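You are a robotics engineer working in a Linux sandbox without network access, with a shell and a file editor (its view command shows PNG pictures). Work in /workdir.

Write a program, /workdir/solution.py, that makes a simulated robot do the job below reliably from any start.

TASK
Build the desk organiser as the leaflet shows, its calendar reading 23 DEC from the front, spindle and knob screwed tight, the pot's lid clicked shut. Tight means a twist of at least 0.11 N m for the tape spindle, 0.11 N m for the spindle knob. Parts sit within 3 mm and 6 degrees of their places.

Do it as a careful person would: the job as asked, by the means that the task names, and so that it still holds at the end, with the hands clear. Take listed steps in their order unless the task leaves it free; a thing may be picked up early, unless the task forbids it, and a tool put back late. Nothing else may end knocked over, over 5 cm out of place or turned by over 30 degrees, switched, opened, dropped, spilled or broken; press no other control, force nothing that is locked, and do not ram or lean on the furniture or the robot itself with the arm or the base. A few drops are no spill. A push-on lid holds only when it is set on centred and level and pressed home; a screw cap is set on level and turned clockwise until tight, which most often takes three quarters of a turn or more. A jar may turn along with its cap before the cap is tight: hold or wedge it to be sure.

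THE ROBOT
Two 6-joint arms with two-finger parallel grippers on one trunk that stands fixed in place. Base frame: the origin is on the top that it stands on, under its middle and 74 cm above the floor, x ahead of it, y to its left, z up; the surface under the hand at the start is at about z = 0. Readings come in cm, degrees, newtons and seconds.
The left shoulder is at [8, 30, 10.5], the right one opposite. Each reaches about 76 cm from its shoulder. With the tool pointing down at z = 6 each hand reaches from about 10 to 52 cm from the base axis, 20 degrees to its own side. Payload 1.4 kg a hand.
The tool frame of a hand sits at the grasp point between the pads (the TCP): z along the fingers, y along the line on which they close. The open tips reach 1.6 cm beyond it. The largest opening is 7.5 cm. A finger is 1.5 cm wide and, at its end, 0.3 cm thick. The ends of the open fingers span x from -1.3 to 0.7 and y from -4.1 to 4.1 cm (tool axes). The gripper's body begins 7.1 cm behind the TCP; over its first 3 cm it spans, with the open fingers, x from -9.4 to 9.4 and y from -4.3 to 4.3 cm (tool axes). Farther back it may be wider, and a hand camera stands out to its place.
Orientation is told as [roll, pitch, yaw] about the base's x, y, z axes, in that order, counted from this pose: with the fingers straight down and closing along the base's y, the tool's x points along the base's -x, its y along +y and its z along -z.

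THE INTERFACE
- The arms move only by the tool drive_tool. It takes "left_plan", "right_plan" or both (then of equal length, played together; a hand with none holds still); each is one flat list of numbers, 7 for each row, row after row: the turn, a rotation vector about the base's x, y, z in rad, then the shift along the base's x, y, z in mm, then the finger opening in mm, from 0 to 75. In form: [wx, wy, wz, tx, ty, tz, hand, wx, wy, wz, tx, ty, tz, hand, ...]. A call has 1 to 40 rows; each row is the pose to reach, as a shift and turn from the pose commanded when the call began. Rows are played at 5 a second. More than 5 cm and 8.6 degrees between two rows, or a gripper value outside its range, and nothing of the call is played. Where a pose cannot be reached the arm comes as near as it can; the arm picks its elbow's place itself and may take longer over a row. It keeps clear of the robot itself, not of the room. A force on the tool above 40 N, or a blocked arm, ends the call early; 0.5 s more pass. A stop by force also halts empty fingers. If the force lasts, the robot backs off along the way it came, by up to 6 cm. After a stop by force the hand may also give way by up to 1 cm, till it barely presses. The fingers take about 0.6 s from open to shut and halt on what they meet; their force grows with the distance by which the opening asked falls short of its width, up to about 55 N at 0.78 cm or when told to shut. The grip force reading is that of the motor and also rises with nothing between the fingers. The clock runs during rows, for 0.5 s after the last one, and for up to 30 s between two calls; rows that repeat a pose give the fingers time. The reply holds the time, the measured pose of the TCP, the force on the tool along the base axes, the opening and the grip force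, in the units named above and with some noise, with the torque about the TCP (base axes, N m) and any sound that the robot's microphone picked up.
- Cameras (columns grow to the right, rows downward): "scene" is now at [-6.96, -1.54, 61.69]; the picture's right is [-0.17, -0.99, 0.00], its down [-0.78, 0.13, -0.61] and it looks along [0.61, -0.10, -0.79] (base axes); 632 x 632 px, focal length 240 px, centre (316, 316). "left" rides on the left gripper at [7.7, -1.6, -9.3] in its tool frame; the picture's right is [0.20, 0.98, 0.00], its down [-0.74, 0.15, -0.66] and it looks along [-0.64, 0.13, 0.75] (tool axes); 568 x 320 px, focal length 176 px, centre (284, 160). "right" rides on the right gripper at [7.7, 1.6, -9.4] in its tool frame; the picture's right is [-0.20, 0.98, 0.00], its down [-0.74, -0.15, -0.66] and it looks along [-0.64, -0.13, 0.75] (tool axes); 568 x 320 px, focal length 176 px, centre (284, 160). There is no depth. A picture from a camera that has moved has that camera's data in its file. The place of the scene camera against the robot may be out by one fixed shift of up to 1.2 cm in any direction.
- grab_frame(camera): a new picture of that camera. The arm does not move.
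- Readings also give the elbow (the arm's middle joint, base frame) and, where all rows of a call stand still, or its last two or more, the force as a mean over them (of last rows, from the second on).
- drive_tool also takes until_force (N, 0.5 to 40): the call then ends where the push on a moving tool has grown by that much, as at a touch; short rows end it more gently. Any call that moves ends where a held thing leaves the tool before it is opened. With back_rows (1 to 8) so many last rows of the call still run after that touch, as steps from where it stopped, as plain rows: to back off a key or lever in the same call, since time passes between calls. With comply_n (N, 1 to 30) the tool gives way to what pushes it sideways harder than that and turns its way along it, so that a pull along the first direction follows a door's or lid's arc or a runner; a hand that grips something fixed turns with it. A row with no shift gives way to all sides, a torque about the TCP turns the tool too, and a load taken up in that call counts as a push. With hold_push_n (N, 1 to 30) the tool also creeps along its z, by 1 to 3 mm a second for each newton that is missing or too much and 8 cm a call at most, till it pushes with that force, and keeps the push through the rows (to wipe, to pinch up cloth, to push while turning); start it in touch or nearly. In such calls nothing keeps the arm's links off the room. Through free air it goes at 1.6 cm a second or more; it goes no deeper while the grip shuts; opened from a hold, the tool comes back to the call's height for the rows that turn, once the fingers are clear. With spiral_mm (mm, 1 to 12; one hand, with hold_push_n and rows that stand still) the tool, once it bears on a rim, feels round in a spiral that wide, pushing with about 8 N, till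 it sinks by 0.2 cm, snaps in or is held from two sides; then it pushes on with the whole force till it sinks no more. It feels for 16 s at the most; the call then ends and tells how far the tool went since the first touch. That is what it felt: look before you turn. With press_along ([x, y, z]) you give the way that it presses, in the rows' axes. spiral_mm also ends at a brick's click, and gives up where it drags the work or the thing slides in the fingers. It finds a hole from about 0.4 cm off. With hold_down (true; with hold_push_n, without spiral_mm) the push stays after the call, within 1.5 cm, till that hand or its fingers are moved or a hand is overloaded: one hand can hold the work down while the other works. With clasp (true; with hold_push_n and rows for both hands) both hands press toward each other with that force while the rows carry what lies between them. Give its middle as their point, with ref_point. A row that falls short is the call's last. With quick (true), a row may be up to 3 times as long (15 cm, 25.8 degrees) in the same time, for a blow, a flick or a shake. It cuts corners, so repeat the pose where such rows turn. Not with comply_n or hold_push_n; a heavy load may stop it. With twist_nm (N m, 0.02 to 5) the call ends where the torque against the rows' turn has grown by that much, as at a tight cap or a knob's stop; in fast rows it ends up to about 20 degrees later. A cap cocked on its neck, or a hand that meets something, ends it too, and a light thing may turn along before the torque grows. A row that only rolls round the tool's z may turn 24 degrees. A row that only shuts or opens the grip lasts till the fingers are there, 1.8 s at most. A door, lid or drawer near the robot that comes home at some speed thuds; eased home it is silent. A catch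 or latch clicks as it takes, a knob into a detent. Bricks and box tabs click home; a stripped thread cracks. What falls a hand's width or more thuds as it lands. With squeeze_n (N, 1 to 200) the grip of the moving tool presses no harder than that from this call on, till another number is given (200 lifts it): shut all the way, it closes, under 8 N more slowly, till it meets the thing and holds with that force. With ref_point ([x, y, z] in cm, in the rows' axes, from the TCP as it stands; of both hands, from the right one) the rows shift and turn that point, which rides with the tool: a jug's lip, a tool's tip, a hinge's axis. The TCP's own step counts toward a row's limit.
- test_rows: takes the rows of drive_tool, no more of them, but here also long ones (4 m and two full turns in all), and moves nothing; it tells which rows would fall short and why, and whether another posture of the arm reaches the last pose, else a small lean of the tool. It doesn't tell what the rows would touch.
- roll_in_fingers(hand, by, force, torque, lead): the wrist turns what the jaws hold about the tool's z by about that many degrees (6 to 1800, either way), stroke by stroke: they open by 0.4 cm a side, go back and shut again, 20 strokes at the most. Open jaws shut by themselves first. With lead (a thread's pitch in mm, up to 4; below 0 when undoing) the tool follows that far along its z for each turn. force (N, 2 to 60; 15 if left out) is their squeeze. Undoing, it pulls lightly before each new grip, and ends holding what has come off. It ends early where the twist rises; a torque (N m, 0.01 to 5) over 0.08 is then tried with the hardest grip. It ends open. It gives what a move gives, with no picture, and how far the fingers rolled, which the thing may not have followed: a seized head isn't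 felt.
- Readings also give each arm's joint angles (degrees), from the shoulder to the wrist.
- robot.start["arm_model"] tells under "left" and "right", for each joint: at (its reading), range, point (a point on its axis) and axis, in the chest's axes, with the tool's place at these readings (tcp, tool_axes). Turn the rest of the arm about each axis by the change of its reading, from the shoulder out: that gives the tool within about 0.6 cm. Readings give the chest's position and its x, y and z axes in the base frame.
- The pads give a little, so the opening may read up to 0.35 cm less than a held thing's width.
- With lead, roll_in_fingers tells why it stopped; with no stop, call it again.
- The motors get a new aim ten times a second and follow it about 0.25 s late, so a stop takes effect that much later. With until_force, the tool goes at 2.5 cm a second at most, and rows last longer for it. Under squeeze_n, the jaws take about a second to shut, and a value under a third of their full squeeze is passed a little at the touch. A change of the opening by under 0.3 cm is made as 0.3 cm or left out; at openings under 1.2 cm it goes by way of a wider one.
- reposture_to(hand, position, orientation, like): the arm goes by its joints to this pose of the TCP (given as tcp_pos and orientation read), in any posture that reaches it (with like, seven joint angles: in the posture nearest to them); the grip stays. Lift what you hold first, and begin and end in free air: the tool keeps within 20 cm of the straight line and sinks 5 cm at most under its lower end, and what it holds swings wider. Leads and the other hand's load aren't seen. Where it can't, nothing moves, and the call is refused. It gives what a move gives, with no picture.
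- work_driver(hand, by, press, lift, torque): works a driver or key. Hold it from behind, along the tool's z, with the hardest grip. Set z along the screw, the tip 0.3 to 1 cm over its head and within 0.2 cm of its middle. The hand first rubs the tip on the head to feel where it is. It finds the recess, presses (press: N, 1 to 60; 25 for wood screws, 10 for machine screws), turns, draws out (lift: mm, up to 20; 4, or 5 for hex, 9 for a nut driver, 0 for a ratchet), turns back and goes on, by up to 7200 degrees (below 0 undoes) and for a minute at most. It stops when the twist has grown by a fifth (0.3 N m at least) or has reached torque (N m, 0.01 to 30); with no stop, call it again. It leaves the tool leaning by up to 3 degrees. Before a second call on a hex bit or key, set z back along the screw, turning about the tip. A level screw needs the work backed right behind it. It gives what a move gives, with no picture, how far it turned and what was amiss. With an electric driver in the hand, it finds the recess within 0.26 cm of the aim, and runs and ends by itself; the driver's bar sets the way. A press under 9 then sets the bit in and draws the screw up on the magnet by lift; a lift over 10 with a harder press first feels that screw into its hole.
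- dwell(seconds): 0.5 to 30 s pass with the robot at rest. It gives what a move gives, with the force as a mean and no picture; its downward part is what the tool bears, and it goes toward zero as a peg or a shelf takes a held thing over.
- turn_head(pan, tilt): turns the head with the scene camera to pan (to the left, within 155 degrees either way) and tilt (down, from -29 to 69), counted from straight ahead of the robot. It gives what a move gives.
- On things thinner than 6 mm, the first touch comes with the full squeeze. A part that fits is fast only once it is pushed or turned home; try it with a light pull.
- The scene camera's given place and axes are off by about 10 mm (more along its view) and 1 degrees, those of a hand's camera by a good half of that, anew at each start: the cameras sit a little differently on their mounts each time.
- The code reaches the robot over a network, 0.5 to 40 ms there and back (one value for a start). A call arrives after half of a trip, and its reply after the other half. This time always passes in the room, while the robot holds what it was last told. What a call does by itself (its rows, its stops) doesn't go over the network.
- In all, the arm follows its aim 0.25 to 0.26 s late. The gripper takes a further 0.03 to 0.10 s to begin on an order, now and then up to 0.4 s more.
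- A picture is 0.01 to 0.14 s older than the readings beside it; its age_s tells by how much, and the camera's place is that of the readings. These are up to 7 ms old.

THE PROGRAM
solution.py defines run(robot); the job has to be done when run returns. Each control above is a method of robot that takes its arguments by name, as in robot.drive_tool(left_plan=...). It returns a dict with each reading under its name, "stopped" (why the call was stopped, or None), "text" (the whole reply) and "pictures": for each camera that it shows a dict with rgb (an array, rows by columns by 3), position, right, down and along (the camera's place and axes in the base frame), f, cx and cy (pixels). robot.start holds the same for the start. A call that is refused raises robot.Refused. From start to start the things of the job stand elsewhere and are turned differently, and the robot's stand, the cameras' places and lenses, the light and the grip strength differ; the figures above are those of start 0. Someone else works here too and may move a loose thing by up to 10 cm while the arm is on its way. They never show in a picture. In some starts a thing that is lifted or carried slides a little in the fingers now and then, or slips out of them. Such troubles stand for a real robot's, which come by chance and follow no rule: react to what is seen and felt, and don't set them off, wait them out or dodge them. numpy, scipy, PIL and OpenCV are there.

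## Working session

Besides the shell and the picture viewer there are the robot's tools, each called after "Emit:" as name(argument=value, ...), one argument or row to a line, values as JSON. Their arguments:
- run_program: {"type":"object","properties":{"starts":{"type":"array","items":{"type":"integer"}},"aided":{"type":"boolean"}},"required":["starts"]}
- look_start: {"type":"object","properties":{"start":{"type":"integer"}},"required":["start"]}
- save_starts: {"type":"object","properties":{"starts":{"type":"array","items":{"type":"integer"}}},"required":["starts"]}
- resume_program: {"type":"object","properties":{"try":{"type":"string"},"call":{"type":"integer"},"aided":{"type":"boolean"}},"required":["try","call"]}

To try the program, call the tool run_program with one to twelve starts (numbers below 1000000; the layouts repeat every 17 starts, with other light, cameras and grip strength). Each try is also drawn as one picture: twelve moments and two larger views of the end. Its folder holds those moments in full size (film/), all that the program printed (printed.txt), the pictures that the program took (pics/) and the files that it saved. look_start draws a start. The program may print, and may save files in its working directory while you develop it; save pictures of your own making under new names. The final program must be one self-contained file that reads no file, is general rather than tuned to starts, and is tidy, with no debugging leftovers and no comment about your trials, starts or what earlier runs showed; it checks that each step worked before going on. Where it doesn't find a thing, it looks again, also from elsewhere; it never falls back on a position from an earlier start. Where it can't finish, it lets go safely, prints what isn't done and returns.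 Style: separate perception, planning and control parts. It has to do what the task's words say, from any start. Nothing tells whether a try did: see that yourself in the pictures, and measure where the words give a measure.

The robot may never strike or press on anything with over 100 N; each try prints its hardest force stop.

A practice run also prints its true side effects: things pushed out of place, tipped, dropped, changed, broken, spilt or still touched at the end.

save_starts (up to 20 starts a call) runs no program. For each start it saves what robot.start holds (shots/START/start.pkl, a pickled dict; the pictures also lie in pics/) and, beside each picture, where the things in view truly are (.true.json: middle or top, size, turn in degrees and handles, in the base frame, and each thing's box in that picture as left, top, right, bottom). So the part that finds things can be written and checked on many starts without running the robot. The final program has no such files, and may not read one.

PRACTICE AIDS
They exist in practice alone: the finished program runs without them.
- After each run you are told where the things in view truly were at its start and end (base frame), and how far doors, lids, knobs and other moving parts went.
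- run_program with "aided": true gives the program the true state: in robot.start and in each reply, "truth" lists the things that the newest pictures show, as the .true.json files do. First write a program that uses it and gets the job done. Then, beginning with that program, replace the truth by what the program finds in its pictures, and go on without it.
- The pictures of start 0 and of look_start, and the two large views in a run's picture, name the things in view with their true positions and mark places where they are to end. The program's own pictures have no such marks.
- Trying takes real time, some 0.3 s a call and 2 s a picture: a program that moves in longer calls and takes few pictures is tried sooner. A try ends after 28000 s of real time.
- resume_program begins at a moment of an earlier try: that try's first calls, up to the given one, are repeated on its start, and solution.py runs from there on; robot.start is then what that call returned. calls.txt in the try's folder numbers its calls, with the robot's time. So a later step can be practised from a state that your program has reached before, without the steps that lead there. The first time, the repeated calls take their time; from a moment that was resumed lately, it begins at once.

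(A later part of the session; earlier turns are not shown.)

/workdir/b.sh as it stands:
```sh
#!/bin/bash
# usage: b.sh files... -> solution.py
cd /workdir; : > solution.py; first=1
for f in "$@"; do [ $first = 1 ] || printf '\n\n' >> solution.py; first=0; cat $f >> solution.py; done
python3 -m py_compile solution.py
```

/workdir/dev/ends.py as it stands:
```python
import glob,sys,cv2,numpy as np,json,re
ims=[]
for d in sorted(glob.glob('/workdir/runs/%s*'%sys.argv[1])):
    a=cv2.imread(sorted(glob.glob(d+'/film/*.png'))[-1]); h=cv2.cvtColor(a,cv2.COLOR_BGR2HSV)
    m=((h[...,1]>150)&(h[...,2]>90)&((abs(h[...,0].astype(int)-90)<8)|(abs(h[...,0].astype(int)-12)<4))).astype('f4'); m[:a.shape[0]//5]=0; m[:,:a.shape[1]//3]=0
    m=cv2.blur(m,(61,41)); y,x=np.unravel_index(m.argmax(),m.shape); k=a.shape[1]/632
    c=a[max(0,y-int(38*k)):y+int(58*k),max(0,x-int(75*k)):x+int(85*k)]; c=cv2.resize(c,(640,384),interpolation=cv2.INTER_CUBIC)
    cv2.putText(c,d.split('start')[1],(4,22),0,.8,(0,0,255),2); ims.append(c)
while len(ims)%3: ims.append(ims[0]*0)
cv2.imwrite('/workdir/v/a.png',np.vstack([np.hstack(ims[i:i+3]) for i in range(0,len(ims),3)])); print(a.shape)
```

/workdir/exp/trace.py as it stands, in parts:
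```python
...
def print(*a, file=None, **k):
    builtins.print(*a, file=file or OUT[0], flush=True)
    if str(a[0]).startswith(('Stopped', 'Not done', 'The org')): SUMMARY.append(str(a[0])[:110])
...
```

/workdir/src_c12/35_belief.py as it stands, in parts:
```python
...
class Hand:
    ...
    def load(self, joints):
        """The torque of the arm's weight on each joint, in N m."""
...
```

```bash
cd /workdir && OMP_NUM_THREADS=1 python3 - <<'E'
import json,numpy as np
np.set_printoptions(precision=2,suppress=True)
Rc=np.array([[-0.20,0.98,0],[-0.74,-0.15,-0.66],[-0.64,-0.13,0.75]]).T
for i in (140,150,159):
    d=json.load(open(f'runs/038_start326/pics/{i}_right.json'))
    Rw=np.array([d['right'],d['down'],d['along']]).T
    R=Rw@np.linalg.inv(Rc); p=np.array(d['position'])-R@[7.7,1.6,-9.4]
    print(i,'tcp',p,'x',R[:,0],'y',R[:,1],'z',R[:,2])
E
python3 - <<'E'
import cv2,numpy as np
ims=[cv2.resize(cv2.imread(f'/workdir/runs/038_start326/pics/{i:03d}_right.png'),None,fx=2,fy=2,interpolation=cv2.INTER_CUBIC)[150:560,250:900] for i in (140,150,159)]
cv2.imwrite('/workdir/v/c.png',np.hstack(ims))
E
ls runs/038_start326/film
```

```text
140 tcp [ 42.77 -59.91   5.66] x [0.87 0.49 0.05] y [ 0.5  -0.86 -0.09] z [-0.01  0.1  -1.  ]
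150 tcp [ 41.86 -59.05   4.02] x [0.87 0.49 0.04] y [ 0.49 -0.86 -0.13] z [-0.04  0.13 -0.99]
159 tcp [ 42.04 -59.12   4.72] x [-0.93 -0.32 -0.17] y [-0.34  0.94  0.05] z [ 0.15  0.11 -0.98]
00_0s.png
01_44s.png
02_91s.png
03_167s.png
04_257s.png
05_365s.png
06_559s.png
07_631s.png
08_731s.png
09_854s.png
10_1002s.png
11_1164s.png
```

View /workdir/v/c.png

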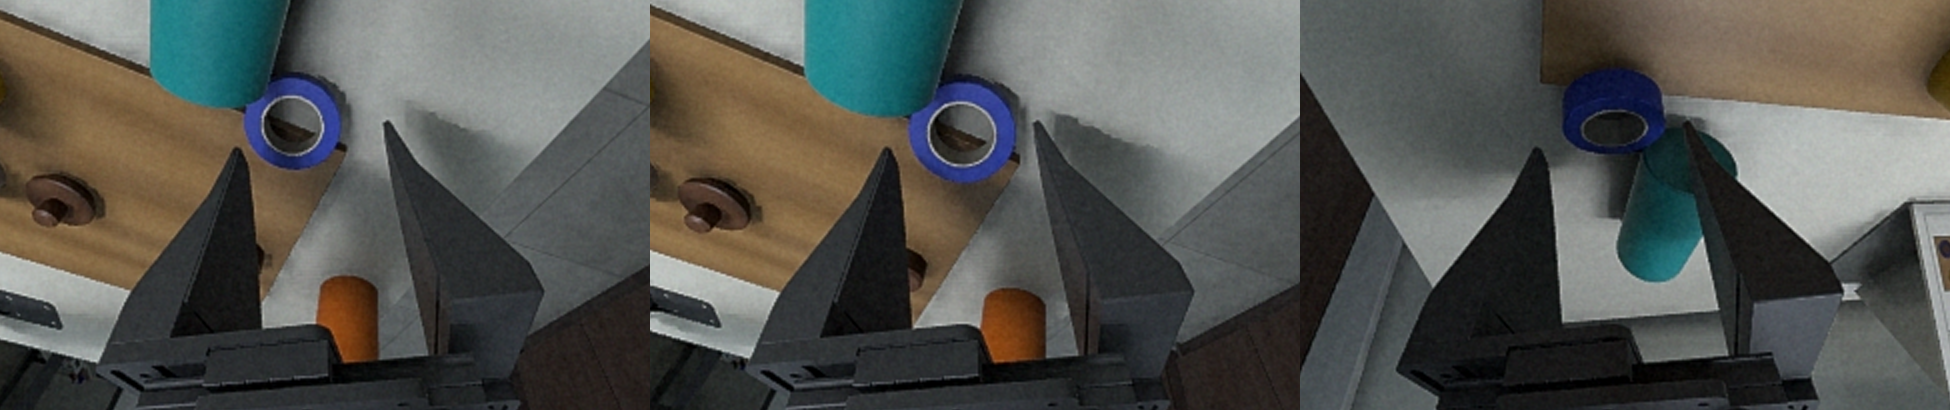

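```bash
cd /workdir
./mk.sh 'CLOCK=385; MAXSET=10' && cat mk.sh && grep -n "CLOCK" dev/*.py | head
```

```text
#!/bin/bash
# usage: mk.sh ['python lines appended']  -> development build of solution.py
cd /workdir; ./b.sh src/*.py exp/trace.py; printf '%s\n' "$1" >> solution.py; python3 -m py_compile solution.py
```

Emit:
run_program(
  starts=[326],
)

```text
start 326: the program ran to its end; ended at 388 s after 155 calls; force stops 0; side effects: none; picture: runs/039_start326/film.png
truly, at the start (base frame, cm): organiser base middle [30.3, -16.2, 1.5], turned -93.0 degrees; letter divider middle [34.3, 32.0, 2.9], turned -90.0 degrees; letter divider middle [23.1, 32.0, 3.7], turned -90.0 degrees; letter divider middle [39.9, 32.0, 4.4], turned -90.0 degrees; letter divider middle [28.7, 32.0, 5.2], turned -90.0 degrees; pencil cup middle [48.3, -54.4, 2.4], turned -91.0 degrees; pencil cup middle [27.2, -66.8, 3.8], turned -57.0 degrees; pencil cup middle [38.5, -40.8, 3.8], turned 87.0 degrees; date cube middle [46.6, 20.1, 1.8], turned 124.0 degrees; date cube middle [31.0, 19.0, 3.4], turned 0.0 degrees; month bar middle [23.5, 19.0, 3.1], turned -90.0 degrees; clip pot middle [30.8, -39.1, 2.4], turned 87.0 degrees; tape roll middle [22.0, -55.9, 1.6], turned 87.0 degrees; tape roll middle [21.0, -39.5, 1.6], turned -94.0 degrees; tape roll middle [42.2, -58.3, 1.3], turned -104.0 degrees; clip pot lid middle [30.4, -45.3, 2.1], turned 87.0 degrees
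truly, at the end (base frame, cm): organiser base middle [29.9, -16.6, 1.5], turned -95.0 degrees; letter divider middle [34.3, 32.0, 2.9], turned -90.0 degrees; letter divider middle [23.1, 32.0, 3.7], turned -90.0 degrees; letter divider middle [39.9, 32.0, 4.4], turned -90.0 degrees; letter divider middle [28.7, 32.0, 5.2], turned -90.0 degrees; pencil cup middle [48.3, -54.4, 2.4], turned -89.0 degrees; pencil cup middle [27.2, -66.8, 3.8], turned -57.0 degrees; pencil cup middle [38.5, -40.8, 3.8], turned 87.0 degrees; date cube middle [46.6, 20.1, 1.8], turned 124.0 degrees; date cube middle [31.0, 19.0, 3.4], turned 0.0 degrees; month bar middle [23.5, 19.0, 3.1], turned -90.0 degrees; clip pot middle [30.8, -39.1, 2.4], turned 87.0 degrees; tape roll middle [25.2, -28.9, 2.8], turned -148.0 degrees; tape roll middle [25.3, -28.8, 4.3], turned -41.0 degrees; tape roll middle [25.3, -28.9, 5.8], turned -69.0 degrees; clip pot lid middle [30.4, -45.3, 2.1], turned 87.0 degrees
calls 155 t 388 rubs 0; 95 something has moved; DEVSTOP
```

```bash
cd /workdir && cp src_c12/solution_final.py solution.py && grep -n "MOVE" runs/039_start326/log.txt; awk '/MOVE.*blue roll/{f=1} f' runs/039_start326/log.txt | cut -c1-200 | head -50; grep -n "SETBACK" -B14 runs/039_start326/log.txt | cut -c1-200 | head -60
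```

```text
18:MOVE call 19 cpu 7 spindle right [ 29.4 -51.7   4.6] lean0 yaw-140 -> [ 25.2 -28.7   5.8] lean0 yaw7 seat
74:MOVE call 77 cpu 11 pink roll right [ 21.2 -56.2   2.6] lean0 yaw-120 -> [ 24.5 -29.    3.9] lean0 yaw6 seat
99:MOVE call 93 cpu 13 green roll right [ 20.2 -39.7   2.9] lean0 yaw-50 -> [ 24.4 -29.    5.6] lean0 yaw6 seat
105:MOVE call 95 cpu 15 green roll right [ 22.9 -44.8   2.6] lean0 yaw-30 -> [ 24.4 -29.    5.4] lean0 yaw26 seat
128:MOVE call 112 cpu 16 blue roll right [ 41.5 -58.7   2.6] lean8 yaw-151 -> [ 24.3 -29.3   7.1] lean15 yaw-114 seat
155:MOVE call 131 cpu 18 knob right [ 28.8 -57.9   2.7] lean0 yaw50 -> [ 24.4 -29.    8.9] lean0 yaw16 seat
MOVE call 112 cpu 16 blue roll right [ 41.5 -58.7   2.6] lean8 yaw-151 -> [ 24.3 -29.3   7.1] lean15 yaw-114 seat
  LAG 113 [ 0.02 -0.05  0.46] [ 0.52  0.12 -0.18] margin 0.8
  look 115 right 
  pick blue roll seen True [-0.03  0.07  0.01] [ 0.1  -0.13  0.  ]
  settle [-0.22  0.08 -0.24] [-0.02  0.44 -0.33]
  LAG 116 [-0.12  0.09 -0.54] [-0.87  0.71 -0.34] margin 1.0
  settle [ 0.04 -0.2   0.45] [-0.94  0.74 -0.67]
  settle [-0.03 -0.06  0.24] [-0.68  0.39 -0.17]
  settle [ 0.07 -0.09 -0.04] [-0.02  0.02  0.14]
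  gripped 4.4 4.6
  grasped None
  merits [0.34]
  LAG 122 [-0.19  0.06  0.42] [0.32 0.17 0.39] margin 13.0
  look 123 right 
  held True True [ 0.01  0.01  0.04  0.43 -0.24  0.  ] [-0.22 -0.08  4.35]
  lead [0. 0. 0.]
  look 125 right 
  held True True [ 0.    0.01  0.04  0.52 -0.14 -0.  ] [-0.06 -0.09  2.49]
  settle [ 0.09 -0.07 -0.09] [-0.21  0.13  0.07]
  settle [-0.03 -0.01  0.08] [-0.05  0.13 -0.03]
  probe 1.64 [ 0.09 -0.01  1.29]
  probe 0.3 [-0.02  0.12 -0.  ]
  look 129 right 
  held True True [ 0.01  0.01  0.04  0.62 -0.16 -0.  ] [ 0.    0.08 -0.03]
  down True [ 0.    0.08 -0.03]
  look 131 right 
  released True [-0.01  0.08 -0.  ] 0.05
MOVE call 131 cpu 18 knob right [ 28.8 -57.9   2.7] lean0 yaw50 -> [ 24.4 -29.    8.9] lean0 yaw16 seat
  look 133 right 
  pick knob seen True [0.03 0.02 0.01] [ 0.01  0.01 -0.  ]
  settle [ 0.02  0.02 -0.08] [-0.18 -0.07 -0.12]
  settle [-0.   -0.03 -0.08] [0.26 0.03 0.18]
  gripped 3.29 3.3
  grasped None
  LAG 136 [-0.07 -0.1  -0.51] [ 0.78  0.01 -0.15] margin 21.9
  merits [0.68]
  look 138 right 
  held True True [-0.02 -0.04 -0.02  0.01 -0.09 -0.  ] [ 0.   -0.05  3.32]
  lead [0. 0. 0.]
  look 140 right 
  held True True [-0.03 -0.06 -0.01 -0.11 -0.1  -0.  ] [ 0.02 -0.11  1.39]
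  settle [0.11 0.02 0.01] [-0.41 -0.22 -0.03]
  settle [-0.08 -0.    0.09] [0.01 0.16 0.04]
  settle [-0.06 -0.01  0.09] [ 0.01  0.06 -0.01]
  probe 0.8 [0.01 0.02 0.64]
  look 145 right 
  held True True [-0.03 -0.06 -0.01  0.   -0.26 -0.  ] [-0.01 -0.01  0.67]
  down True [-0.01 -0.01  0.67]
  turned 134.91 True 109.62
  look 148 right 
90-  settle [ 0.02 -0.   -0.28] [0.07 0.21 0.11]
91-  settle [-0.03  0.04  0.04] [-0.03 -0.3   0.07]
92-  probe 4.64 [ 0.04 -0.09  4.38]
93-  probe 0.3 [ 0.01 -0.06 -0.06]
94-  look 91 right 
95-  held True True [-0.02  0.    0.02 -0.22  0.09 -0.  ] [ 0.03 -0.03 -0.03]
96-  down True [ 0.03 -0.03 -0.03]
97-  look 93 right 
98-  released True [ 0.01 -0.01 -0.02] 0.11
99-MOVE call 93 cpu 13 green roll right [ 20.2 -39.7   2.9] lean0 yaw-50 -> [ 24.4 -29.    5.6] lean0 yaw6 seat
100-  look 95 right green roll:missing
101-  look 95 right 
102-  pick green roll seen True [ 2.71 -5.1   0.07] [-0.33 -0.47  0.  ]
103-Setback with the green roll: something has moved.
104:  SETBACK something has moved
```

```bash
cd /workdir && cmp solution.py src_c12/solution_final.py && sed -n 1,24p solution.py && grep -n "^# [A-Z].*\|^ *# " solution.py | grep -v "# ----" | cut -c1-170 && grep -n "print(" solution.py && python3 -m pyflakes solution.py 2>&1 | head
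```

```text
"""Builds the desk organiser of the leaflet, with its calendar at 23 DEC.

Perception finds each thing by its colour, fits its edges in the pictures, and keeps the things, the
cameras and the arms' errors in one Kalman filter. Planning chooses viewpoints, grasps, regrasps and
routes. Control carries them out and checks each step by sight, feel or sound before it goes on.
"""

import collections
import functools
import itertools
import math

import cv2
import numpy as np
from scipy import ndimage
from scipy.sparse.csgraph import dijkstra
from scipy.spatial import ConvexHull
from scipy.spatial.transform import Rotation


# ---------------------------------------------------------------------------
# Geometry (cm and radians; poses are 4 x 4 matrices)
# ---------------------------------------------------------------------------

22:# Geometry (cm and radians; poses are 4 x 4 matrices)
175:# Shapes: convex solids, and the edges by which a camera can locate them
286:# The gripper, in the tool's axes
290:# Sections of a finger: z, the x of its belly, and its thickness. Its back lies at x = 0.7.
307:# The corners of the gripper's side view: fingertip, heel and camera.
333:# The kit. The base's x runs to the right and its y to the back; a part's origin is its middle.
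347:# The outward, rightward and upward directions of a block's faces.
367:# The pads close along an axis, round one of some points, which lies one of some depths beyond the TCP.
368:# lean limits the angle between the fingers and the part's own downward direction.
371:# A part enters its well by one corner: it leans toward one of some directions (the best first) and stops
372:# short of the wall there, by so many degrees and cm along x and y. The corner can then sink by the depth bite.
501:# The parts, in the order of the leaflet's steps.
519:# Perception: pictures, and fitting a shape to the edges in a picture
522:# Hue and its tolerance, then the ranges of saturation and of brightness (the table is 1).
536:# How much a colour round an outline speaks against it. Grey metal is easily confused with the table.
730:    # The error, in pixels, that all the samples along one line have in common.
778:# Perception: one Kalman filter over the arms' errors, the cameras and the things
982:# Perception: finding the things and keeping track of them
989:# A part is in its seat when it is this near to it.
1064:            # After a short fall a vessel still points the way that it did.
1260:    # Tracking
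1367:    # Searching
1479:                # The first guess came from this picture too, and must not count as a second measurement.
1485:# Planning: free space, routes and viewpoints
1490:# How far the gripper goes for a radian of each joint.
1670:# Planning: grasps, and the moves that bring a part to its seat
1675:# grasp is the tool's pose in the part's axes, and opening that of the fingers round the part's width.
1676:# The part is to be turned by spin against its spot: a pose on the table or in the rack, or None for its seat.
1776:            # A part that fits either way round keeps, if it can, the facing in which it came.
1819:        # A grasp that is already made may count on the tipping by which the part goes in.
1881:# Control: moving one arm
2037:# Control: looking round, and handling the parts
2398:# The job
2430:            print(f"Setback with the {part.name}: {setback}.")
2462:            print(f"Stopped: {trouble}.")
2464:    print(f"Not done: {', '.join(undone)}." if undone else "The organiser is built.")
python3.13: No module named pyflakes
```

Emit:
run_program(
  starts=[4001,4002,4003,4004,4005,4006,4007,4008,4009,4010,4011,4012],
)

```text
start 4001: the program ran to its end; ended at 1069 s after 460 calls; force stops 0; side effects: none; picture: runs/040_start4001/film.png
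truly, at the start (base frame, cm): organiser base middle [29.8, -17.6, 1.5], turned -86.0 degrees; letter divider middle [33.6, 32.2, 2.9], turned -90.0 degrees; letter divider middle [22.4, 32.2, 3.7], turned -90.0 degrees; letter divider middle [39.2, 32.3, 4.4], turned -90.0 degrees; letter divider middle [28.0, 32.2, 5.2], turned -90.0 degrees; pencil cup middle [25.9, -64.6, 4.5], turned -34.0 degrees; pencil cup middle [44.8, -59.7, 4.2], turned -138.0 degrees; pencil cup middle [42.8, -34.3, 3.5], turned -71.0 degrees; date cube middle [49.3, 21.6, 1.8], turned -63.0 degrees; date cube middle [30.4, 19.2, 3.4], turned 0.0 degrees; month bar middle [22.9, 19.2, 3.1], turned -90.0 degrees; clip pot middle [31.5, -39.2, 2.4], turned 90.0 degrees; tape roll middle [23.9, -48.5, 1.6], turned 57.0 degrees; tape roll middle [40.8, -47.8, 1.6], turned 42.0 degrees; clip pot lid middle [31.5, -45.4, 2.1], turned 90.0 degrees; tape spindle middle [31.5, -51.6, 3.8], turned 90.0 degrees
truly, at the end (base frame, cm): organiser base middle [29.5, -17.9, 1.5], turned -87.0 degrees; letter divider middle [24.2, -7.7, 3.3], turned -87.0 degrees; letter divider middle [27.4, -7.5, 4.1], turned -87.0 degrees; letter divider middle [30.6, -7.4, 4.8], turned -87.0 degrees; letter divider middle [33.8, -7.2, 5.6], turned -87.0 degrees; pencil cup middle [33.3, -16.2, 5.9], turned 60.0 degrees; pencil cup middle [33.5, -22.5, 5.2], turned -46.0 degrees; pencil cup middle [33.8, -28.6, 4.4], turned 151.0 degrees; date cube middle [27.6, -15.2, 3.3], turned -87.0 degrees; date cube middle [27.7, -19.2, 3.3], turned -88.0 degrees; month bar middle [24.0, -17.4, 2.2], turned -87.0 degrees; clip pot middle [26.2, -24.7, 3.0], turned -87.0 degrees; tape roll middle [26.5, -30.7, 2.8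], turned 140.0 degrees; tape roll middle [26.5, -30.6, 4.3], turned -44.0 degrees; tape roll middle [26.5, -30.6, 5.8], turned 16.0 degrees; clip pot lid middle [26.2, -24.7, 5.3], turned 143.0 degrees
The organiser is built.

start 4002: the program ran to its end; ended at 1259 s after 573 calls; force stops 0; side effects: none; picture: runs/040_start4002/film.png
truly, at the start (base frame, cm): organiser base middle [26.2, -15.9, 1.5], turned -96.0 degrees; letter divider middle [29.3, 32.0, 2.9], turned -90.0 degrees; letter divider middle [18.1, 32.0, 3.7], turned -90.0 degrees; letter divider middle [34.9, 32.0, 4.4], turned -90.0 degrees; letter divider middle [23.7, 32.0, 5.2], turned -90.0 degrees; pencil cup middle [32.4, -48.0, 5.3], turned 90.0 degrees; pencil cup middle [32.5, -40.0, 3.8], turned 90.0 degrees; date cube middle [42.6, 25.0, 1.8], turned 57.0 degrees; date cube middle [26.0, 19.0, 3.4], turned 0.0 degrees; month bar middle [18.5, 19.0, 3.1], turned -90.0 degrees; clip pot middle [24.7, -38.7, 2.4], turned 90.0 degrees; tape roll middle [19.1, -65.7, 0.8], turned -166.0 degrees; tape roll middle [29.1, -65.8, 0.8], turned 123.0 degrees; tape roll middle [16.0, -46.6, 1.6], turned -177.0 degrees; clip pot lid middle [24.6, -44.9, 2.1], turned 90.0 degrees; tape spindle middle [24.6, -51.1, 3.8], turned 90.0 degrees
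truly, at the end (base frame, cm): organiser base middle [25.4, -16.6, 1.5], turned -99.0 degrees; letter divider middle [22.2, -5.5, 3.3], turned -98.0 degrees; letter divider middle [25.4, -6.0, 4.1], turned -99.0 degrees; letter divider middle [28.5, -6.5, 4.8], turned -99.0 degrees; letter divider middle [31.7, -6.9, 5.6], turned -99.0 degrees; pencil cup middle [29.3, -15.7, 5.9], turned 62.0 degrees; pencil cup middle [28.4, -21.9, 5.2], turned -28.0 degrees; pencil cup middle [27.5, -27.9, 4.4], turned 152.0 degrees; date cube middle [24.0, -13.6, 3.3], turned -99.0 degrees; date cube middle [23.4, -17.6, 3.3], turned -99.0 degrees; month bar middle [20.1, -15.1, 2.2], turned -99.0 degrees; clip pot middle [20.8, -22.6, 3.0], turned 142.0 degrees; tape roll middle [19.9, -28.6, 2.8], turned -105.0 degrees; tape roll middle [20.0, -28.5, 4.3], turned -94.0 degrees; tape roll middle [20.0, -28.5, 5.8], turned -85.0 degrees; clip pot lid middle [20.8, -22.6, 5.3], turned -129.0 degrees
The organiser is built.

start 4003: the program ran to its end; ended at 1072 s after 460 calls; force stops 0; side effects: none; picture: runs/040_start4003/film.png
truly, at the start (base frame, cm): organiser base middle [28.5, -16.2, 1.5], turned -92.0 degrees; letter divider middle [32.5, 33.0, 2.9], turned -88.0 degrees; letter divider middle [21.3, 32.6, 3.7], turned -88.0 degrees; letter divider middle [38.1, 33.1, 4.4], turned -88.0 degrees; letter divider middle [26.9, 32.8, 5.2], turned -88.0 degrees; pencil cup middle [39.9, -65.5, 4.5], turned 77.0 degrees; pencil cup middle [44.8, -55.5, 4.2], turned -169.0 degrees; pencil cup middle [41.9, -42.6, 3.8], turned -155.0 degrees; date cube middle [40.6, 15.3, 3.4], turned 74.0 degrees; date cube middle [29.6, 19.9, 3.4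], turned 2.0 degrees; month bar middle [22.1, 19.6, 3.1], turned -88.0 degrees; clip pot middle [31.5, -39.2, 2.4], turned 90.0 degrees; tape roll middle [22.6, -65.5, 0.8], turned 136.0 degrees; tape roll middle [25.2, -56.5, 1.6], turned 155.0 degrees; tape roll middle [21.3, -47.3, 1.6], turned 176.0 degrees; clip pot lid middle [31.5, -45.4, 2.1], turned 90.0 degrees
truly, at the end (base frame, cm): organiser base middle [28.5, -16.7, 1.5], turned -91.0 degrees; letter divider middle [24.0, -6.1, 3.3], turned -91.0 degrees; letter divider middle [27.2, -6.2, 4.1], turned -91.0 degrees; letter divider middle [30.3, -6.3, 4.8], turned -92.0 degrees; letter divider middle [33.6, -6.4, 5.6], turned -91.0 degrees; pencil cup middle [32.3, -15.3, 5.9], turned -75.0 degrees; pencil cup middle [32.2, -21.5, 5.2], turned -91.0 degrees; pencil cup middle [32.0, -27.7, 4.4], turned -126.0 degrees; date cube middle [26.8, -13.9, 3.3], turned -91.0 degrees; date cube middle [26.7, -17.9, 3.3], turned -91.0 degrees; month bar middle [23.0, -15.8, 2.2], turned -91.0 degrees; clip pot middle [24.7, -23.3, 3.0], turned 86.0 degrees; tape roll middle [24.5, -29.3, 2.8], turned -116.0 degrees; tape roll middle [24.6, -29.2, 4.3], turned -66.0 degrees; tape roll middle [24.6, -29.2, 5.8], turned -116.0 degrees; clip pot lid middle [24.7, -23.3, 5.3], turned 138.0 degrees
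The organiser is built.

start 4004: the program ran to its end; ended at 1052 s after 461 calls; force stops 0; side effects: none; picture: runs/040_start4004/film.png
truly, at the start (base frame, cm): organiser base middle [29.3, -16.4, 1.5], turned -94.0 degrees; letter divider middle [34.3, 32.0, 2.9], turned -90.0 degrees; letter divider middle [23.1, 32.0, 3.7], turned -90.0 degrees; letter divider middle [39.9, 32.0, 4.4], turned -90.0 degrees; letter divider middle [28.7, 32.0, 5.2], turned -90.0 degrees; pencil cup middle [38.1, -65.5, 4.5], turned 124.0 degrees; pencil cup middle [29.9, -66.0, 3.8], turned 9.0 degrees; pencil cup middle [23.3, -38.4, 3.8], turned 42.0 degrees; date cube middle [42.3, 16.1, 3.4], turned -9.0 degrees; date cube middle [31.0, 19.0, 3.4], turned 0.0 degrees; month bar middle [23.5, 19.0, 3.1], turned -90.0 degrees; clip pot middle [31.5, -39.2, 2.4], turned 90.0 degrees; tape roll middle [40.1, -52.6, 1.6], turned 170.0 degrees; tape roll middle [21.3, -64.8, 0.8], turned 155.0 degrees; tape roll middle [20.2, -49.7, 1.6], turned -116.0 degrees; clip pot lid middle [31.5, -45.4, 2.1], turned 90.0 degrees
truly, at the end (base frame, cm): organiser base middle [28.8, -17.2, 1.5], turned -96.0 degrees; letter divider middle [25.2, -6.2, 3.3], turned -96.0 degrees; letter divider middle [28.3, -6.6, 4.1], turned -96.0 degrees; letter divider middle [31.5, -7.0, 4.8], turned -96.0 degrees; letter divider middle [34.7, -7.2, 5.6], turned -96.0 degrees; pencil cup middle [32.8, -16.1, 5.9], turned -23.0 degrees; pencil cup middle [32.1, -22.3, 5.2], turned -118.0 degrees; pencil cup middle [31.5, -28.5, 4.4], turned -5.0 degrees; date cube middle [27.4, -14.2, 3.3], turned -96.0 degrees; date cube middle [27.0, -18.2, 3.3], turned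 -96.0 degrees; month bar middle [23.5, -15.9, 2.2], turned -96.0 degrees; clip pot middle [24.5, -23.4, 3.0], turned 105.0 degrees; tape roll middle [23.9, -29.3, 2.8], turned -166.0 degrees; tape roll middle [23.9, -29.4, 4.3], turned -51.0 degrees; tape roll middle [24.0, -29.3, 5.8], turned -60.0 degrees; clip pot lid middle [24.5, -23.4, 5.3], turned 142.0 degrees
The organiser is built.

start 4005: the program ran to its end; ended at 1223 s after 526 calls; force stops 0; side effects: none; picture: runs/040_start4005/film.png
truly, at the start (base frame, cm): organiser base middle [28.5, -18.0, 1.5], turned -90.0 degrees; letter divider middle [32.8, 32.0, 2.9], turned -91.0 degrees; letter divider middle [21.6, 32.2, 3.7], turned -91.0 degrees; letter divider middle [38.4, 31.9, 4.4], turned -91.0 degrees; letter divider middle [27.2, 32.1, 5.2], turned -91.0 degrees; pencil cup middle [39.6, -46.8, 5.3], turned -74.0 degrees; pencil cup middle [45.6, -57.8, 4.1], turned 78.0 degrees; pencil cup middle [44.1, -39.0, 3.6], turned 146.0 degrees; date cube middle [39.6, -9.2, 1.8], turned -112.0 degrees; date cube middle [29.2, 19.1, 3.4], turned -1.0 degrees; month bar middle [21.7, 19.2, 3.1], turned -91.0 degrees; clip pot middle [31.5, -39.2, 2.4], turned 90.0 degrees; tape roll middle [45.0, -65.6, 0.8], turned -147.0 degrees; tape roll middle [23.7, -40.5, 1.6], turned 90.0 degrees; tape roll middle [24.7, -57.8, 1.6], turned 17.0 degrees; clip pot lid middle [31.5, -45.4, 2.1], turned 90.0 degrees
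truly, at the end (base frame, cm): organiser base middle [28.2, -18.4, 1.5], turned -91.0 degrees; letter divider middle [23.6, -7.8, 3.3], turned -91.0 degrees; letter divider middle [26.8, -7.8, 4.1], turned -91.0 degrees; letter divider middle [30.0, -8.0, 4.8], turned -91.0 degrees; letter divider middle [33.2, -8.0, 5.6], turned -91.0 degrees; pencil cup middle [32.0, -16.9, 5.9], turned 132.0 degrees; pencil cup middle [32.0, -23.2, 5.2], turned 124.0 degrees; pencil cup middle [31.8, -29.4, 4.4], turned -106.0 degrees; date cube middle [26.5, -15.6, 3.3], turned -91.0 degrees; date cube middle [26.4, -19.5, 3.3], turned -91.0 degrees; month bar middle [22.8, -17.6, 2.2], turned -91.0 degrees; clip pot middle [24.5, -25.0, 3.0], turned -92.0 degrees; tape roll middle [24.4, -30.9, 2.8], turned 112.0 degrees; tape roll middle [24.4, -30.9, 4.3], turned 157.0 degrees; tape roll middle [24.4, -30.9, 5.8], turned 126.0 degrees; clip pot lid middle [24.5, -25.0, 5.3], turned -80.0 degrees
Setback with the lid: the lid did not go in.
Setback with the orange cup: the orange cup has slid in the fingers.
The organiser is built.

start 4006: the program ran to its end; ended at 1234 s after 535 calls; force stops 0; side effects: none; picture: runs/040_start4006/film.png
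truly, at the start (base frame, cm): organiser base middle [29.3, -17.6, 1.5], turned -95.0 degrees; letter divider middle [34.3, 32.9, 2.9], turned -90.0 degrees; letter divider middle [23.1, 32.8, 3.7], turned -90.0 degrees; letter divider middle [39.9, 32.9, 4.4], turned -90.0 degrees; letter divider middle [28.7, 32.9, 5.2], turned -90.0 degrees; pencil cup middle [31.9, -65.6, 4.5], turned -12.0 degrees; pencil cup middle [40.7, -66.1, 3.8], turned 72.0 degrees; pencil cup middle [39.3, -40.5, 3.8], turned 90.0 degrees; date cube middle [16.9, 15.5, 1.8], turned 8.0 degrees; date cube middle [31.1, 19.9, 3.4], turned 0.0 degrees; month bar middle [23.6, 19.8, 3.1], turned -90.0 degrees; clip pot middle [31.5, -39.2, 2.4], turned 90.0 degrees; tape roll middle [24.1, -61.9, 1.3], turned 136.0 degrees; tape roll middle [38.7, -47.3, 1.6], turned -64.0 degrees; tape roll middle [23.7, -48.5, 1.6], turned 90.0 degrees; clip pot lid middle [31.5, -45.4, 2.1], turned 90.0 degrees
truly, at the end (base frame, cm): organiser base middle [28.6, -18.4, 1.5], turned -98.0 degrees; letter divider middle [25.4, -7.4, 3.3], turned -98.0 degrees; letter divider middle [28.5, -7.8, 4.1], turned -98.0 degrees; letter divider middle [31.7, -8.3, 4.8], turned -98.0 degrees; letter divider middle [34.8, -8.8, 5.6], turned -98.0 degrees; pencil cup middle [32.6, -17.5, 5.9], turned 60.0 degrees; pencil cup middle [31.6, -23.7, 5.2], turned -176.0 degrees; pencil cup middle [30.8, -29.7, 4.4], turned 112.0 degrees; date cube middle [27.3, -15.4, 3.3], turned -98.0 degrees; date cube middle [26.7, -19.4, 3.3], turned -99.0 degrees; month bar middle [23.3, -16.8, 2.2], turned -98.0 degrees; clip pot middle [24.1, -24.4, 3.0], turned -77.0 degrees; tape roll middle [23.3, -30.4, 2.8], turned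 -123.0 degrees; tape roll middle [23.2, -30.4, 4.3], turned 88.0 degrees; tape roll middle [23.2, -30.3, 5.8], turned 142.0 degrees; clip pot lid middle [24.1, -24.4, 5.3], turned 172.0 degrees
Setback with the month bar: the hand did not get to its place.
The organiser is built.

start 4007: the program ran to its end; ended at 1079 s after 467 calls; force stops 0; side effects: none; picture: runs/040_start4007/film.png
truly, at the start (base frame, cm): organiser base middle [29.2, -16.5, 1.5], turned -90.0 degrees; letter divider middle [34.7, 31.7, 2.9], turned -95.0 degrees; letter divider middle [23.6, 32.7, 3.7], turned -95.0 degrees; letter divider middle [40.3, 31.1, 4.4], turned -95.0 degrees; letter divider middle [29.2, 32.2, 5.2], turned -95.0 degrees; pencil cup middle [39.3, -48.5, 5.3], turned 90.0 degrees; pencil cup middle [42.9, -65.8, 3.8], turned 152.0 degrees; pencil cup middle [45.2, -40.7, 3.4], turned 117.0 degrees; date cube middle [15.4, 6.5, 1.8], turned -177.0 degrees; date cube middle [30.3, 19.0, 3.4], turned -5.0 degrees; month bar middle [22.8, 19.7, 3.1], turned -95.0 degrees; clip pot middle [31.5, -39.2, 2.4], turned 90.0 degrees; tape roll middle [21.0, -62.2, 1.3], turned -76.0 degrees; tape roll middle [23.0, -38.0, 1.6], turned 67.0 degrees; tape roll middle [23.7, -48.5, 1.6], turned 90.0 degrees; clip pot lid middle [31.5, -45.4, 2.1], turned 90.0 degrees
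truly, at the end (base frame, cm): organiser base middle [29.0, -16.9, 1.5], turned -91.0 degrees; letter divider middle [24.3, -6.3, 3.3], turned -91.0 degrees; letter divider middle [27.5, -6.4, 4.1], turned -91.0 degrees; letter divider middle [30.7, -6.4, 4.8], turned -91.0 degrees; letter divider middle [33.9, -6.5, 5.6], turned -91.0 degrees; pencil cup middle [32.8, -15.4, 5.9], turned 150.0 degrees; pencil cup middle [32.7, -21.7, 5.2], turned -78.0 degrees; pencil cup middle [32.6, -27.9, 4.4], turned -112.0 degrees; date cube middle [27.3, -14.0, 3.3], turned -91.0 degrees; date cube middle [27.2, -18.0, 3.3], turned -91.0 degrees; month bar middle [23.5, -16.1, 2.2], turned -91.0 degrees; clip pot middle [25.3, -23.5, 3.0], turned -101.0 degrees; tape roll middle [25.2, -29.5, 2.8], turned 21.0 degrees; tape roll middle [25.2, -29.5, 4.3], turned 77.0 degrees; tape roll middle [25.3, -29.4, 5.8], turned -170.0 degrees; clip pot lid middle [25.3, -23.5, 5.3], turned -153.0 degrees
Setback with the yellow cup: the yellow cup was not made out.
The organiser is built.

start 4008: the program ran to its end; ended at 1122 s after 477 calls; force stops 0; side effects: none; picture: runs/040_start4008/film.png
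truly, at the start (base frame, cm): organiser base middle [29.1, -17.6, 1.5], turned -89.0 degrees; letter divider middle [32.7, 32.2, 2.9], turned -89.0 degrees; letter divider middle [21.5, 32.1, 3.7], turned -89.0 degrees; letter divider middle [38.3, 32.2, 4.4], turned -89.0 degrees; letter divider middle [27.1, 32.1, 5.2], turned -89.0 degrees; pencil cup middle [39.3, -48.5, 5.3], turned 90.0 degrees; pencil cup middle [44.0, -64.7, 3.8], turned 62.0 degrees; pencil cup middle [35.1, -65.7, 3.0], turned 148.0 degrees; date cube middle [46.7, 33.7, 1.8], turned 35.0 degrees; date cube middle [29.5, 19.2, 3.4], turned 1.0 degrees; month bar middle [22.0, 19.1, 3.1], turned -89.0 degrees; clip pot middle [31.5, -39.2, 2.4], turned 90.0 degrees; tape roll middle [26.4, -66.5, 0.8], turned 11.0 degrees; tape roll middle [23.7, -40.5, 1.6], turned 90.0 degrees; tape roll middle [37.8, -41.8, 1.6], turned 74.0 degrees; clip pot lid middle [31.5, -45.4, 2.1], turned 90.0 degrees
truly, at the end (base frame, cm): organiser base middle [28.7, -18.0, 1.5], turned -91.0 degrees; letter divider middle [24.0, -7.4, 3.3], turned -90.0 degrees; letter divider middle [27.2, -7.5, 4.1], turned -91.0 degrees; letter divider middle [30.4, -7.6, 4.8], turned -91.0 degrees; letter divider middle [33.6, -7.5, 5.6], turned -91.0 degrees; pencil cup middle [32.5, -16.5, 5.9], turned -51.0 degrees; pencil cup middle [32.4, -22.7, 5.2], turned 131.0 degrees; pencil cup middle [32.4, -28.9, 4.4], turned -144.0 degrees; date cube middle [27.0, -15.2, 3.3], turned -91.0 degrees; date cube middle [26.9, -19.2, 3.3], turned -90.0 degrees; month bar middle [23.2, -17.2, 2.2], turned -91.0 degrees; clip pot middle [25.0, -24.6, 3.0], turned -96.0 degrees; tape roll middle [24.9, -30.6, 2.8], turned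 180.0 degrees; tape roll middle [24.9, -30.5, 4.3], turned 89.0 degrees; tape roll middle [24.9, -30.6, 5.8], turned -8.0 degrees; clip pot lid middle [25.0, -24.6, 5.3], turned -132.0 degrees
The organiser is built.

start 4009: the program ran to its end; ended at 1069 s after 465 calls; force stops 0; side effects: none; picture: runs/040_start4009/film.png
truly, at the start (base frame, cm): organiser base middle [30.5, -17.4, 1.5], turned -90.0 degrees; letter divider middle [34.3, 32.0, 2.9], turned -90.0 degrees; letter divider middle [23.1, 32.0, 3.7], turned -90.0 degrees; letter divider middle [39.9, 32.0, 4.4], turned -90.0 degrees; letter divider middle [28.7, 32.0, 5.2], turned -90.0 degrees; pencil cup middle [39.3, -48.5, 5.3], turned 90.0 degrees; pencil cup middle [40.3, -63.1, 4.2], turned 158.0 degrees; pencil cup middle [42.4, -36.8, 3.8], turned -95.0 degrees; date cube middle [16.0, 15.1, 1.8], turned 35.0 degrees; date cube middle [31.0, 19.0, 3.4], turned 0.0 degrees; month bar middle [23.5, 19.0, 3.1], turned -90.0 degrees; clip pot middle [31.5, -39.2, 2.4], turned 90.0 degrees; tape roll middle [22.6, -66.3, 0.8], turned -32.0 degrees; tape roll middle [24.3, -38.8, 1.6], turned -53.0 degrees; tape roll middle [20.7, -50.1, 1.6], turned 61.0 degrees; clip pot lid middle [31.5, -45.4, 2.1], turned 90.0 degrees
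truly, at the end (base frame, cm): organiser base middle [30.0, -17.9, 1.5], turned -92.0 degrees; letter divider middle [25.6, -7.3, 3.3], turned -92.0 degrees; letter divider middle [28.8, -7.3, 4.1], turned -92.0 degrees; letter divider middle [32.0, -7.5, 4.8], turned -92.0 degrees; letter divider middle [35.2, -7.6, 5.6], turned -92.0 degrees; pencil cup middle [33.9, -16.6, 5.9], turned -53.0 degrees; pencil cup middle [33.7, -22.8, 5.2], turned -55.0 degrees; pencil cup middle [33.5, -28.9, 4.4], turned -48.0 degrees; date cube middle [28.4, -15.1, 3.3], turned -92.0 degrees; date cube middle [28.2, -19.1, 3.3], turned -92.0 degrees; month bar middle [24.6, -16.9, 2.2], turned -92.0 degrees; clip pot middle [26.2, -24.5, 3.0], turned 86.0 degrees; tape roll middle [26.0, -30.4, 2.8], turned 127.0 degrees; tape roll middle [25.9, -30.4, 4.3], turned -55.0 degrees; tape roll middle [26.0, -30.4, 5.8], turned 129.0 degrees; clip pot lid middle [26.2, -24.5, 5.3], turned -152.0 degrees
Setback with the spindle: something has moved.
The organiser is built.

start 4010: the program ran to its end; ended at 1113 s after 484 calls; force stops 0; side effects: none; picture: runs/040_start4010/film.png
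truly, at the start (base frame, cm): organiser base middle [28.6, -15.9, 1.5], turned -90.0 degrees; letter divider middle [34.3, 31.9, 2.9], turned -92.0 degrees; letter divider middle [23.1, 32.3, 3.7], turned -92.0 degrees; letter divider middle [39.9, 31.7, 4.4], turned -92.0 degrees; letter divider middle [28.7, 32.1, 5.2], turned -92.0 degrees; pencil cup middle [42.8, -43.6, 5.3], turned -114.0 degrees; pencil cup middle [42.4, -65.9, 3.8], turned -9.0 degrees; pencil cup middle [23.5, -64.3, 3.0], turned -92.0 degrees; date cube middle [38.3, 21.7, 3.4], turned -2.0 degrees; date cube middle [30.6, 19.0, 3.4], turned -2.0 degrees; month bar middle [23.1, 19.3, 3.1], turned -92.0 degrees; clip pot middle [31.2, -38.3, 2.4], turned 94.0 degrees; tape roll middle [23.3, -54.4, 1.6], turned -154.0 degrees; tape roll middle [21.2, -37.9, 1.6], turned 68.0 degrees; tape roll middle [20.3, -46.2, 1.6], turned -158.0 degrees; clip pot lid middle [31.6, -44.5, 2.1], turned 94.0 degrees
truly, at the end (base frame, cm): organiser base middle [28.2, -17.0, 1.5], turned -92.0 degrees; letter divider middle [23.7, -6.4, 3.3], turned -91.0 degrees; letter divider middle [26.9, -6.4, 4.1], turned -92.0 degrees; letter divider middle [30.1, -6.5, 4.8], turned -92.0 degrees; letter divider middle [33.3, -6.7, 5.6], turned -92.0 degrees; pencil cup middle [32.1, -15.6, 5.9], turned -56.0 degrees; pencil cup middle [31.9, -21.8, 5.2], turned 60.0 degrees; pencil cup middle [31.7, -28.1, 4.4], turned 166.0 degrees; date cube middle [26.5, -14.2, 3.3], turned -92.0 degrees; date cube middle [26.4, -18.2, 3.3], turned -92.0 degrees; month bar middle [22.7, -16.0, 2.2], turned -92.0 degrees; clip pot middle [24.4, -23.5, 3.0], turned -85.0 degrees; tape roll middle [24.1, -29.4, 2.8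], turned -146.0 degrees; tape roll middle [24.1, -29.5, 4.3], turned 106.0 degrees; tape roll middle [24.1, -29.5, 5.8], turned -40.0 degrees; clip pot lid middle [24.4, -23.5, 5.3], turned -168.0 degrees
Setback with the orange cup: the hand did not get to its place.
The organiser is built.

start 4011: the program ran to its end; ended at 1027 s after 453 calls; force stops 0; side effects: none; picture: runs/040_start4011/film.png
truly, at the start (base frame, cm): organiser base middle [30.8, -15.4, 1.5], turned -94.0 degrees; letter divider middle [34.3, 32.0, 2.9], turned -90.0 degrees; letter divider middle [23.1, 32.0, 3.7], turned -90.0 degrees; letter divider middle [39.9, 32.0, 4.4], turned -90.0 degrees; letter divider middle [28.7, 32.0, 5.2], turned -90.0 degrees; pencil cup middle [40.7, -57.7, 5.3], turned -130.0 degrees; pencil cup middle [29.8, -66.0, 3.8], turned 105.0 degrees; pencil cup middle [45.4, -48.1, 3.4], turned 32.0 degrees; date cube middle [37.7, 24.1, 3.4], turned 6.0 degrees; date cube middle [31.0, 19.0, 3.4], turned 0.0 degrees; month bar middle [23.5, 19.0, 3.1], turned -90.0 degrees; clip pot middle [30.8, -38.7, 2.4], turned 92.0 degrees; tape roll middle [23.7, -56.3, 1.6], turned 92.0 degrees; tape roll middle [23.0, -40.4, 1.6], turned 92.0 degrees; tape roll middle [20.3, -47.3, 1.6], turned -122.0 degrees; clip pot lid middle [31.0, -44.9, 2.1], turned 92.0 degrees
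truly, at the end (base frame, cm): organiser base middle [30.2, -16.0, 1.5], turned -96.0 degrees; letter divider middle [26.6, -5.1, 3.3], turned -96.0 degrees; letter divider middle [29.7, -5.4, 4.1], turned -96.0 degrees; letter divider middle [32.9, -5.8, 4.8], turned -96.0 degrees; letter divider middle [36.1, -6.1, 5.6], turned -96.0 degrees; pencil cup middle [34.1, -15.0, 5.9], turned -48.0 degrees; pencil cup middle [33.4, -21.1, 5.2], turned -22.0 degrees; pencil cup middle [32.7, -27.3, 4.4], turned 114.0 degrees; date cube middle [28.7, -13.0, 3.3], turned -96.0 degrees; date cube middle [28.3, -17.1, 3.3], turned -96.0 degrees; month bar middle [24.8, -14.6, 2.2], turned -96.0 degrees; clip pot middle [25.8, -22.2, 3.0], turned -145.0 degrees; tape roll middle [25.2, -28.2, 2.8], turned 65.0 degrees; tape roll middle [25.1, -28.1, 4.3], turned 96.0 degrees; tape roll middle [25.2, -28.1, 5.8], turned -9.0 degrees; clip pot lid middle [25.8, -22.2, 5.3], turned 175.0 degrees
Setback with the pink roll: something has moved.
The organiser is built.

start 4012: the program ran to its end; ended at 1088 s after 472 calls; force stops 0; side effects: none; picture: runs/040_start4012/film.png
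truly, at the start (base frame, cm): organiser base middle [28.4, -18.3, 1.5], turned -89.0 degrees; letter divider middle [34.8, 32.1, 2.9], turned -94.0 degrees; letter divider middle [23.7, 33.0, 3.7], turned -94.0 degrees; letter divider middle [40.4, 31.7, 4.4], turned -94.0 degrees; letter divider middle [29.2, 32.5, 5.2], turned -94.0 degrees; pencil cup middle [39.3, -48.5, 5.3], turned 90.0 degrees; pencil cup middle [42.1, -60.5, 4.6], turned 132.0 degrees; pencil cup middle [39.3, -40.5, 3.8], turned 90.0 degrees; date cube middle [40.3, -12.2, 1.8], turned -155.0 degrees; date cube middle [30.5, 19.4, 3.4], turned -4.0 degrees; month bar middle [23.1, 20.0, 3.1], turned -94.0 degrees; clip pot middle [31.5, -39.2, 2.4], turned 90.0 degrees; tape roll middle [20.5, -54.0, 1.6], turned -178.0 degrees; tape roll middle [21.1, -43.1, 1.6], turned 99.0 degrees; tape roll middle [29.9, -65.0, 0.8], turned -1.0 degrees; clip pot lid middle [31.5, -45.4, 2.1], turned 90.0 degrees
truly, at the end (base frame, cm): organiser base middle [27.9, -18.9, 1.5], turned -92.0 degrees; letter divider middle [23.4, -8.3, 3.3], turned -91.0 degrees; letter divider middle [26.5, -8.3, 4.1], turned -91.0 degrees; letter divider middle [29.8, -8.4, 4.8], turned -92.0 degrees; letter divider middle [32.9, -8.5, 5.6], turned -92.0 degrees; pencil cup middle [31.7, -17.4, 5.9], turned -56.0 degrees; pencil cup middle [31.6, -23.6, 5.2], turned -29.0 degrees; pencil cup middle [31.4, -29.9, 4.4], turned -61.0 degrees; date cube middle [26.2, -16.0, 3.3], turned -91.0 degrees; date cube middle [26.1, -20.0, 3.3], turned -92.0 degrees; month bar middle [22.5, -17.9, 2.2], turned -92.0 degrees; clip pot middle [24.1, -25.4, 3.0], turned -72.0 degrees; tape roll middle [23.8, -31.4, 2.8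], turned -29.0 degrees; tape roll middle [23.9, -31.4, 4.3], turned 137.0 degrees; tape roll middle [23.9, -31.3, 5.8], turned 148.0 degrees; clip pot lid middle [24.1, -25.4, 5.3], turned -133.0 degrees
The organiser is built.
```

```bash
cd /workdir && python3 dev/ends.py 040 && python3 dev/fronts2.py 040 && python3 - <<'E'
import cv2
for n in 'ab':
    im=cv2.imread(f'/workdir/v/{n}.png'); cv2.imwrite(f'/workdir/v/{n}.png',cv2.resize(im,None,fx=0.8,fy=0.8,interpolation=cv2.INTER_AREA))
E
cat runs/037*/printed.txt runs/038*/printed.txt runs/040*/printed.txt | sed 's/Setback with the [a-z ]*: //; s/^the [a-z ]* \(has slid\|was not\|did not go\)/\1/' | sort | uniq -c; for k in "slid" "has moved" "not made out" "did not get" "did not go" "slipped"; do echo "$k: $(grep -l "$k" runs/037*/printed.txt runs/038*/printed.txt runs/040*/printed.txt | wc -l) tries"; done
```

```text
(400, 640, 3)
     36 The organiser is built.
      1 did not go in.
     10 has slid in the fingers.
     11 something has moved.
      4 the hand did not get to its place.
      4 was not made out.
slid: 8 tries
has moved: 11 tries
not made out: 3 tries
did not get: 3 tries
did not go: 1 tries
slipped: 0 tries
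```

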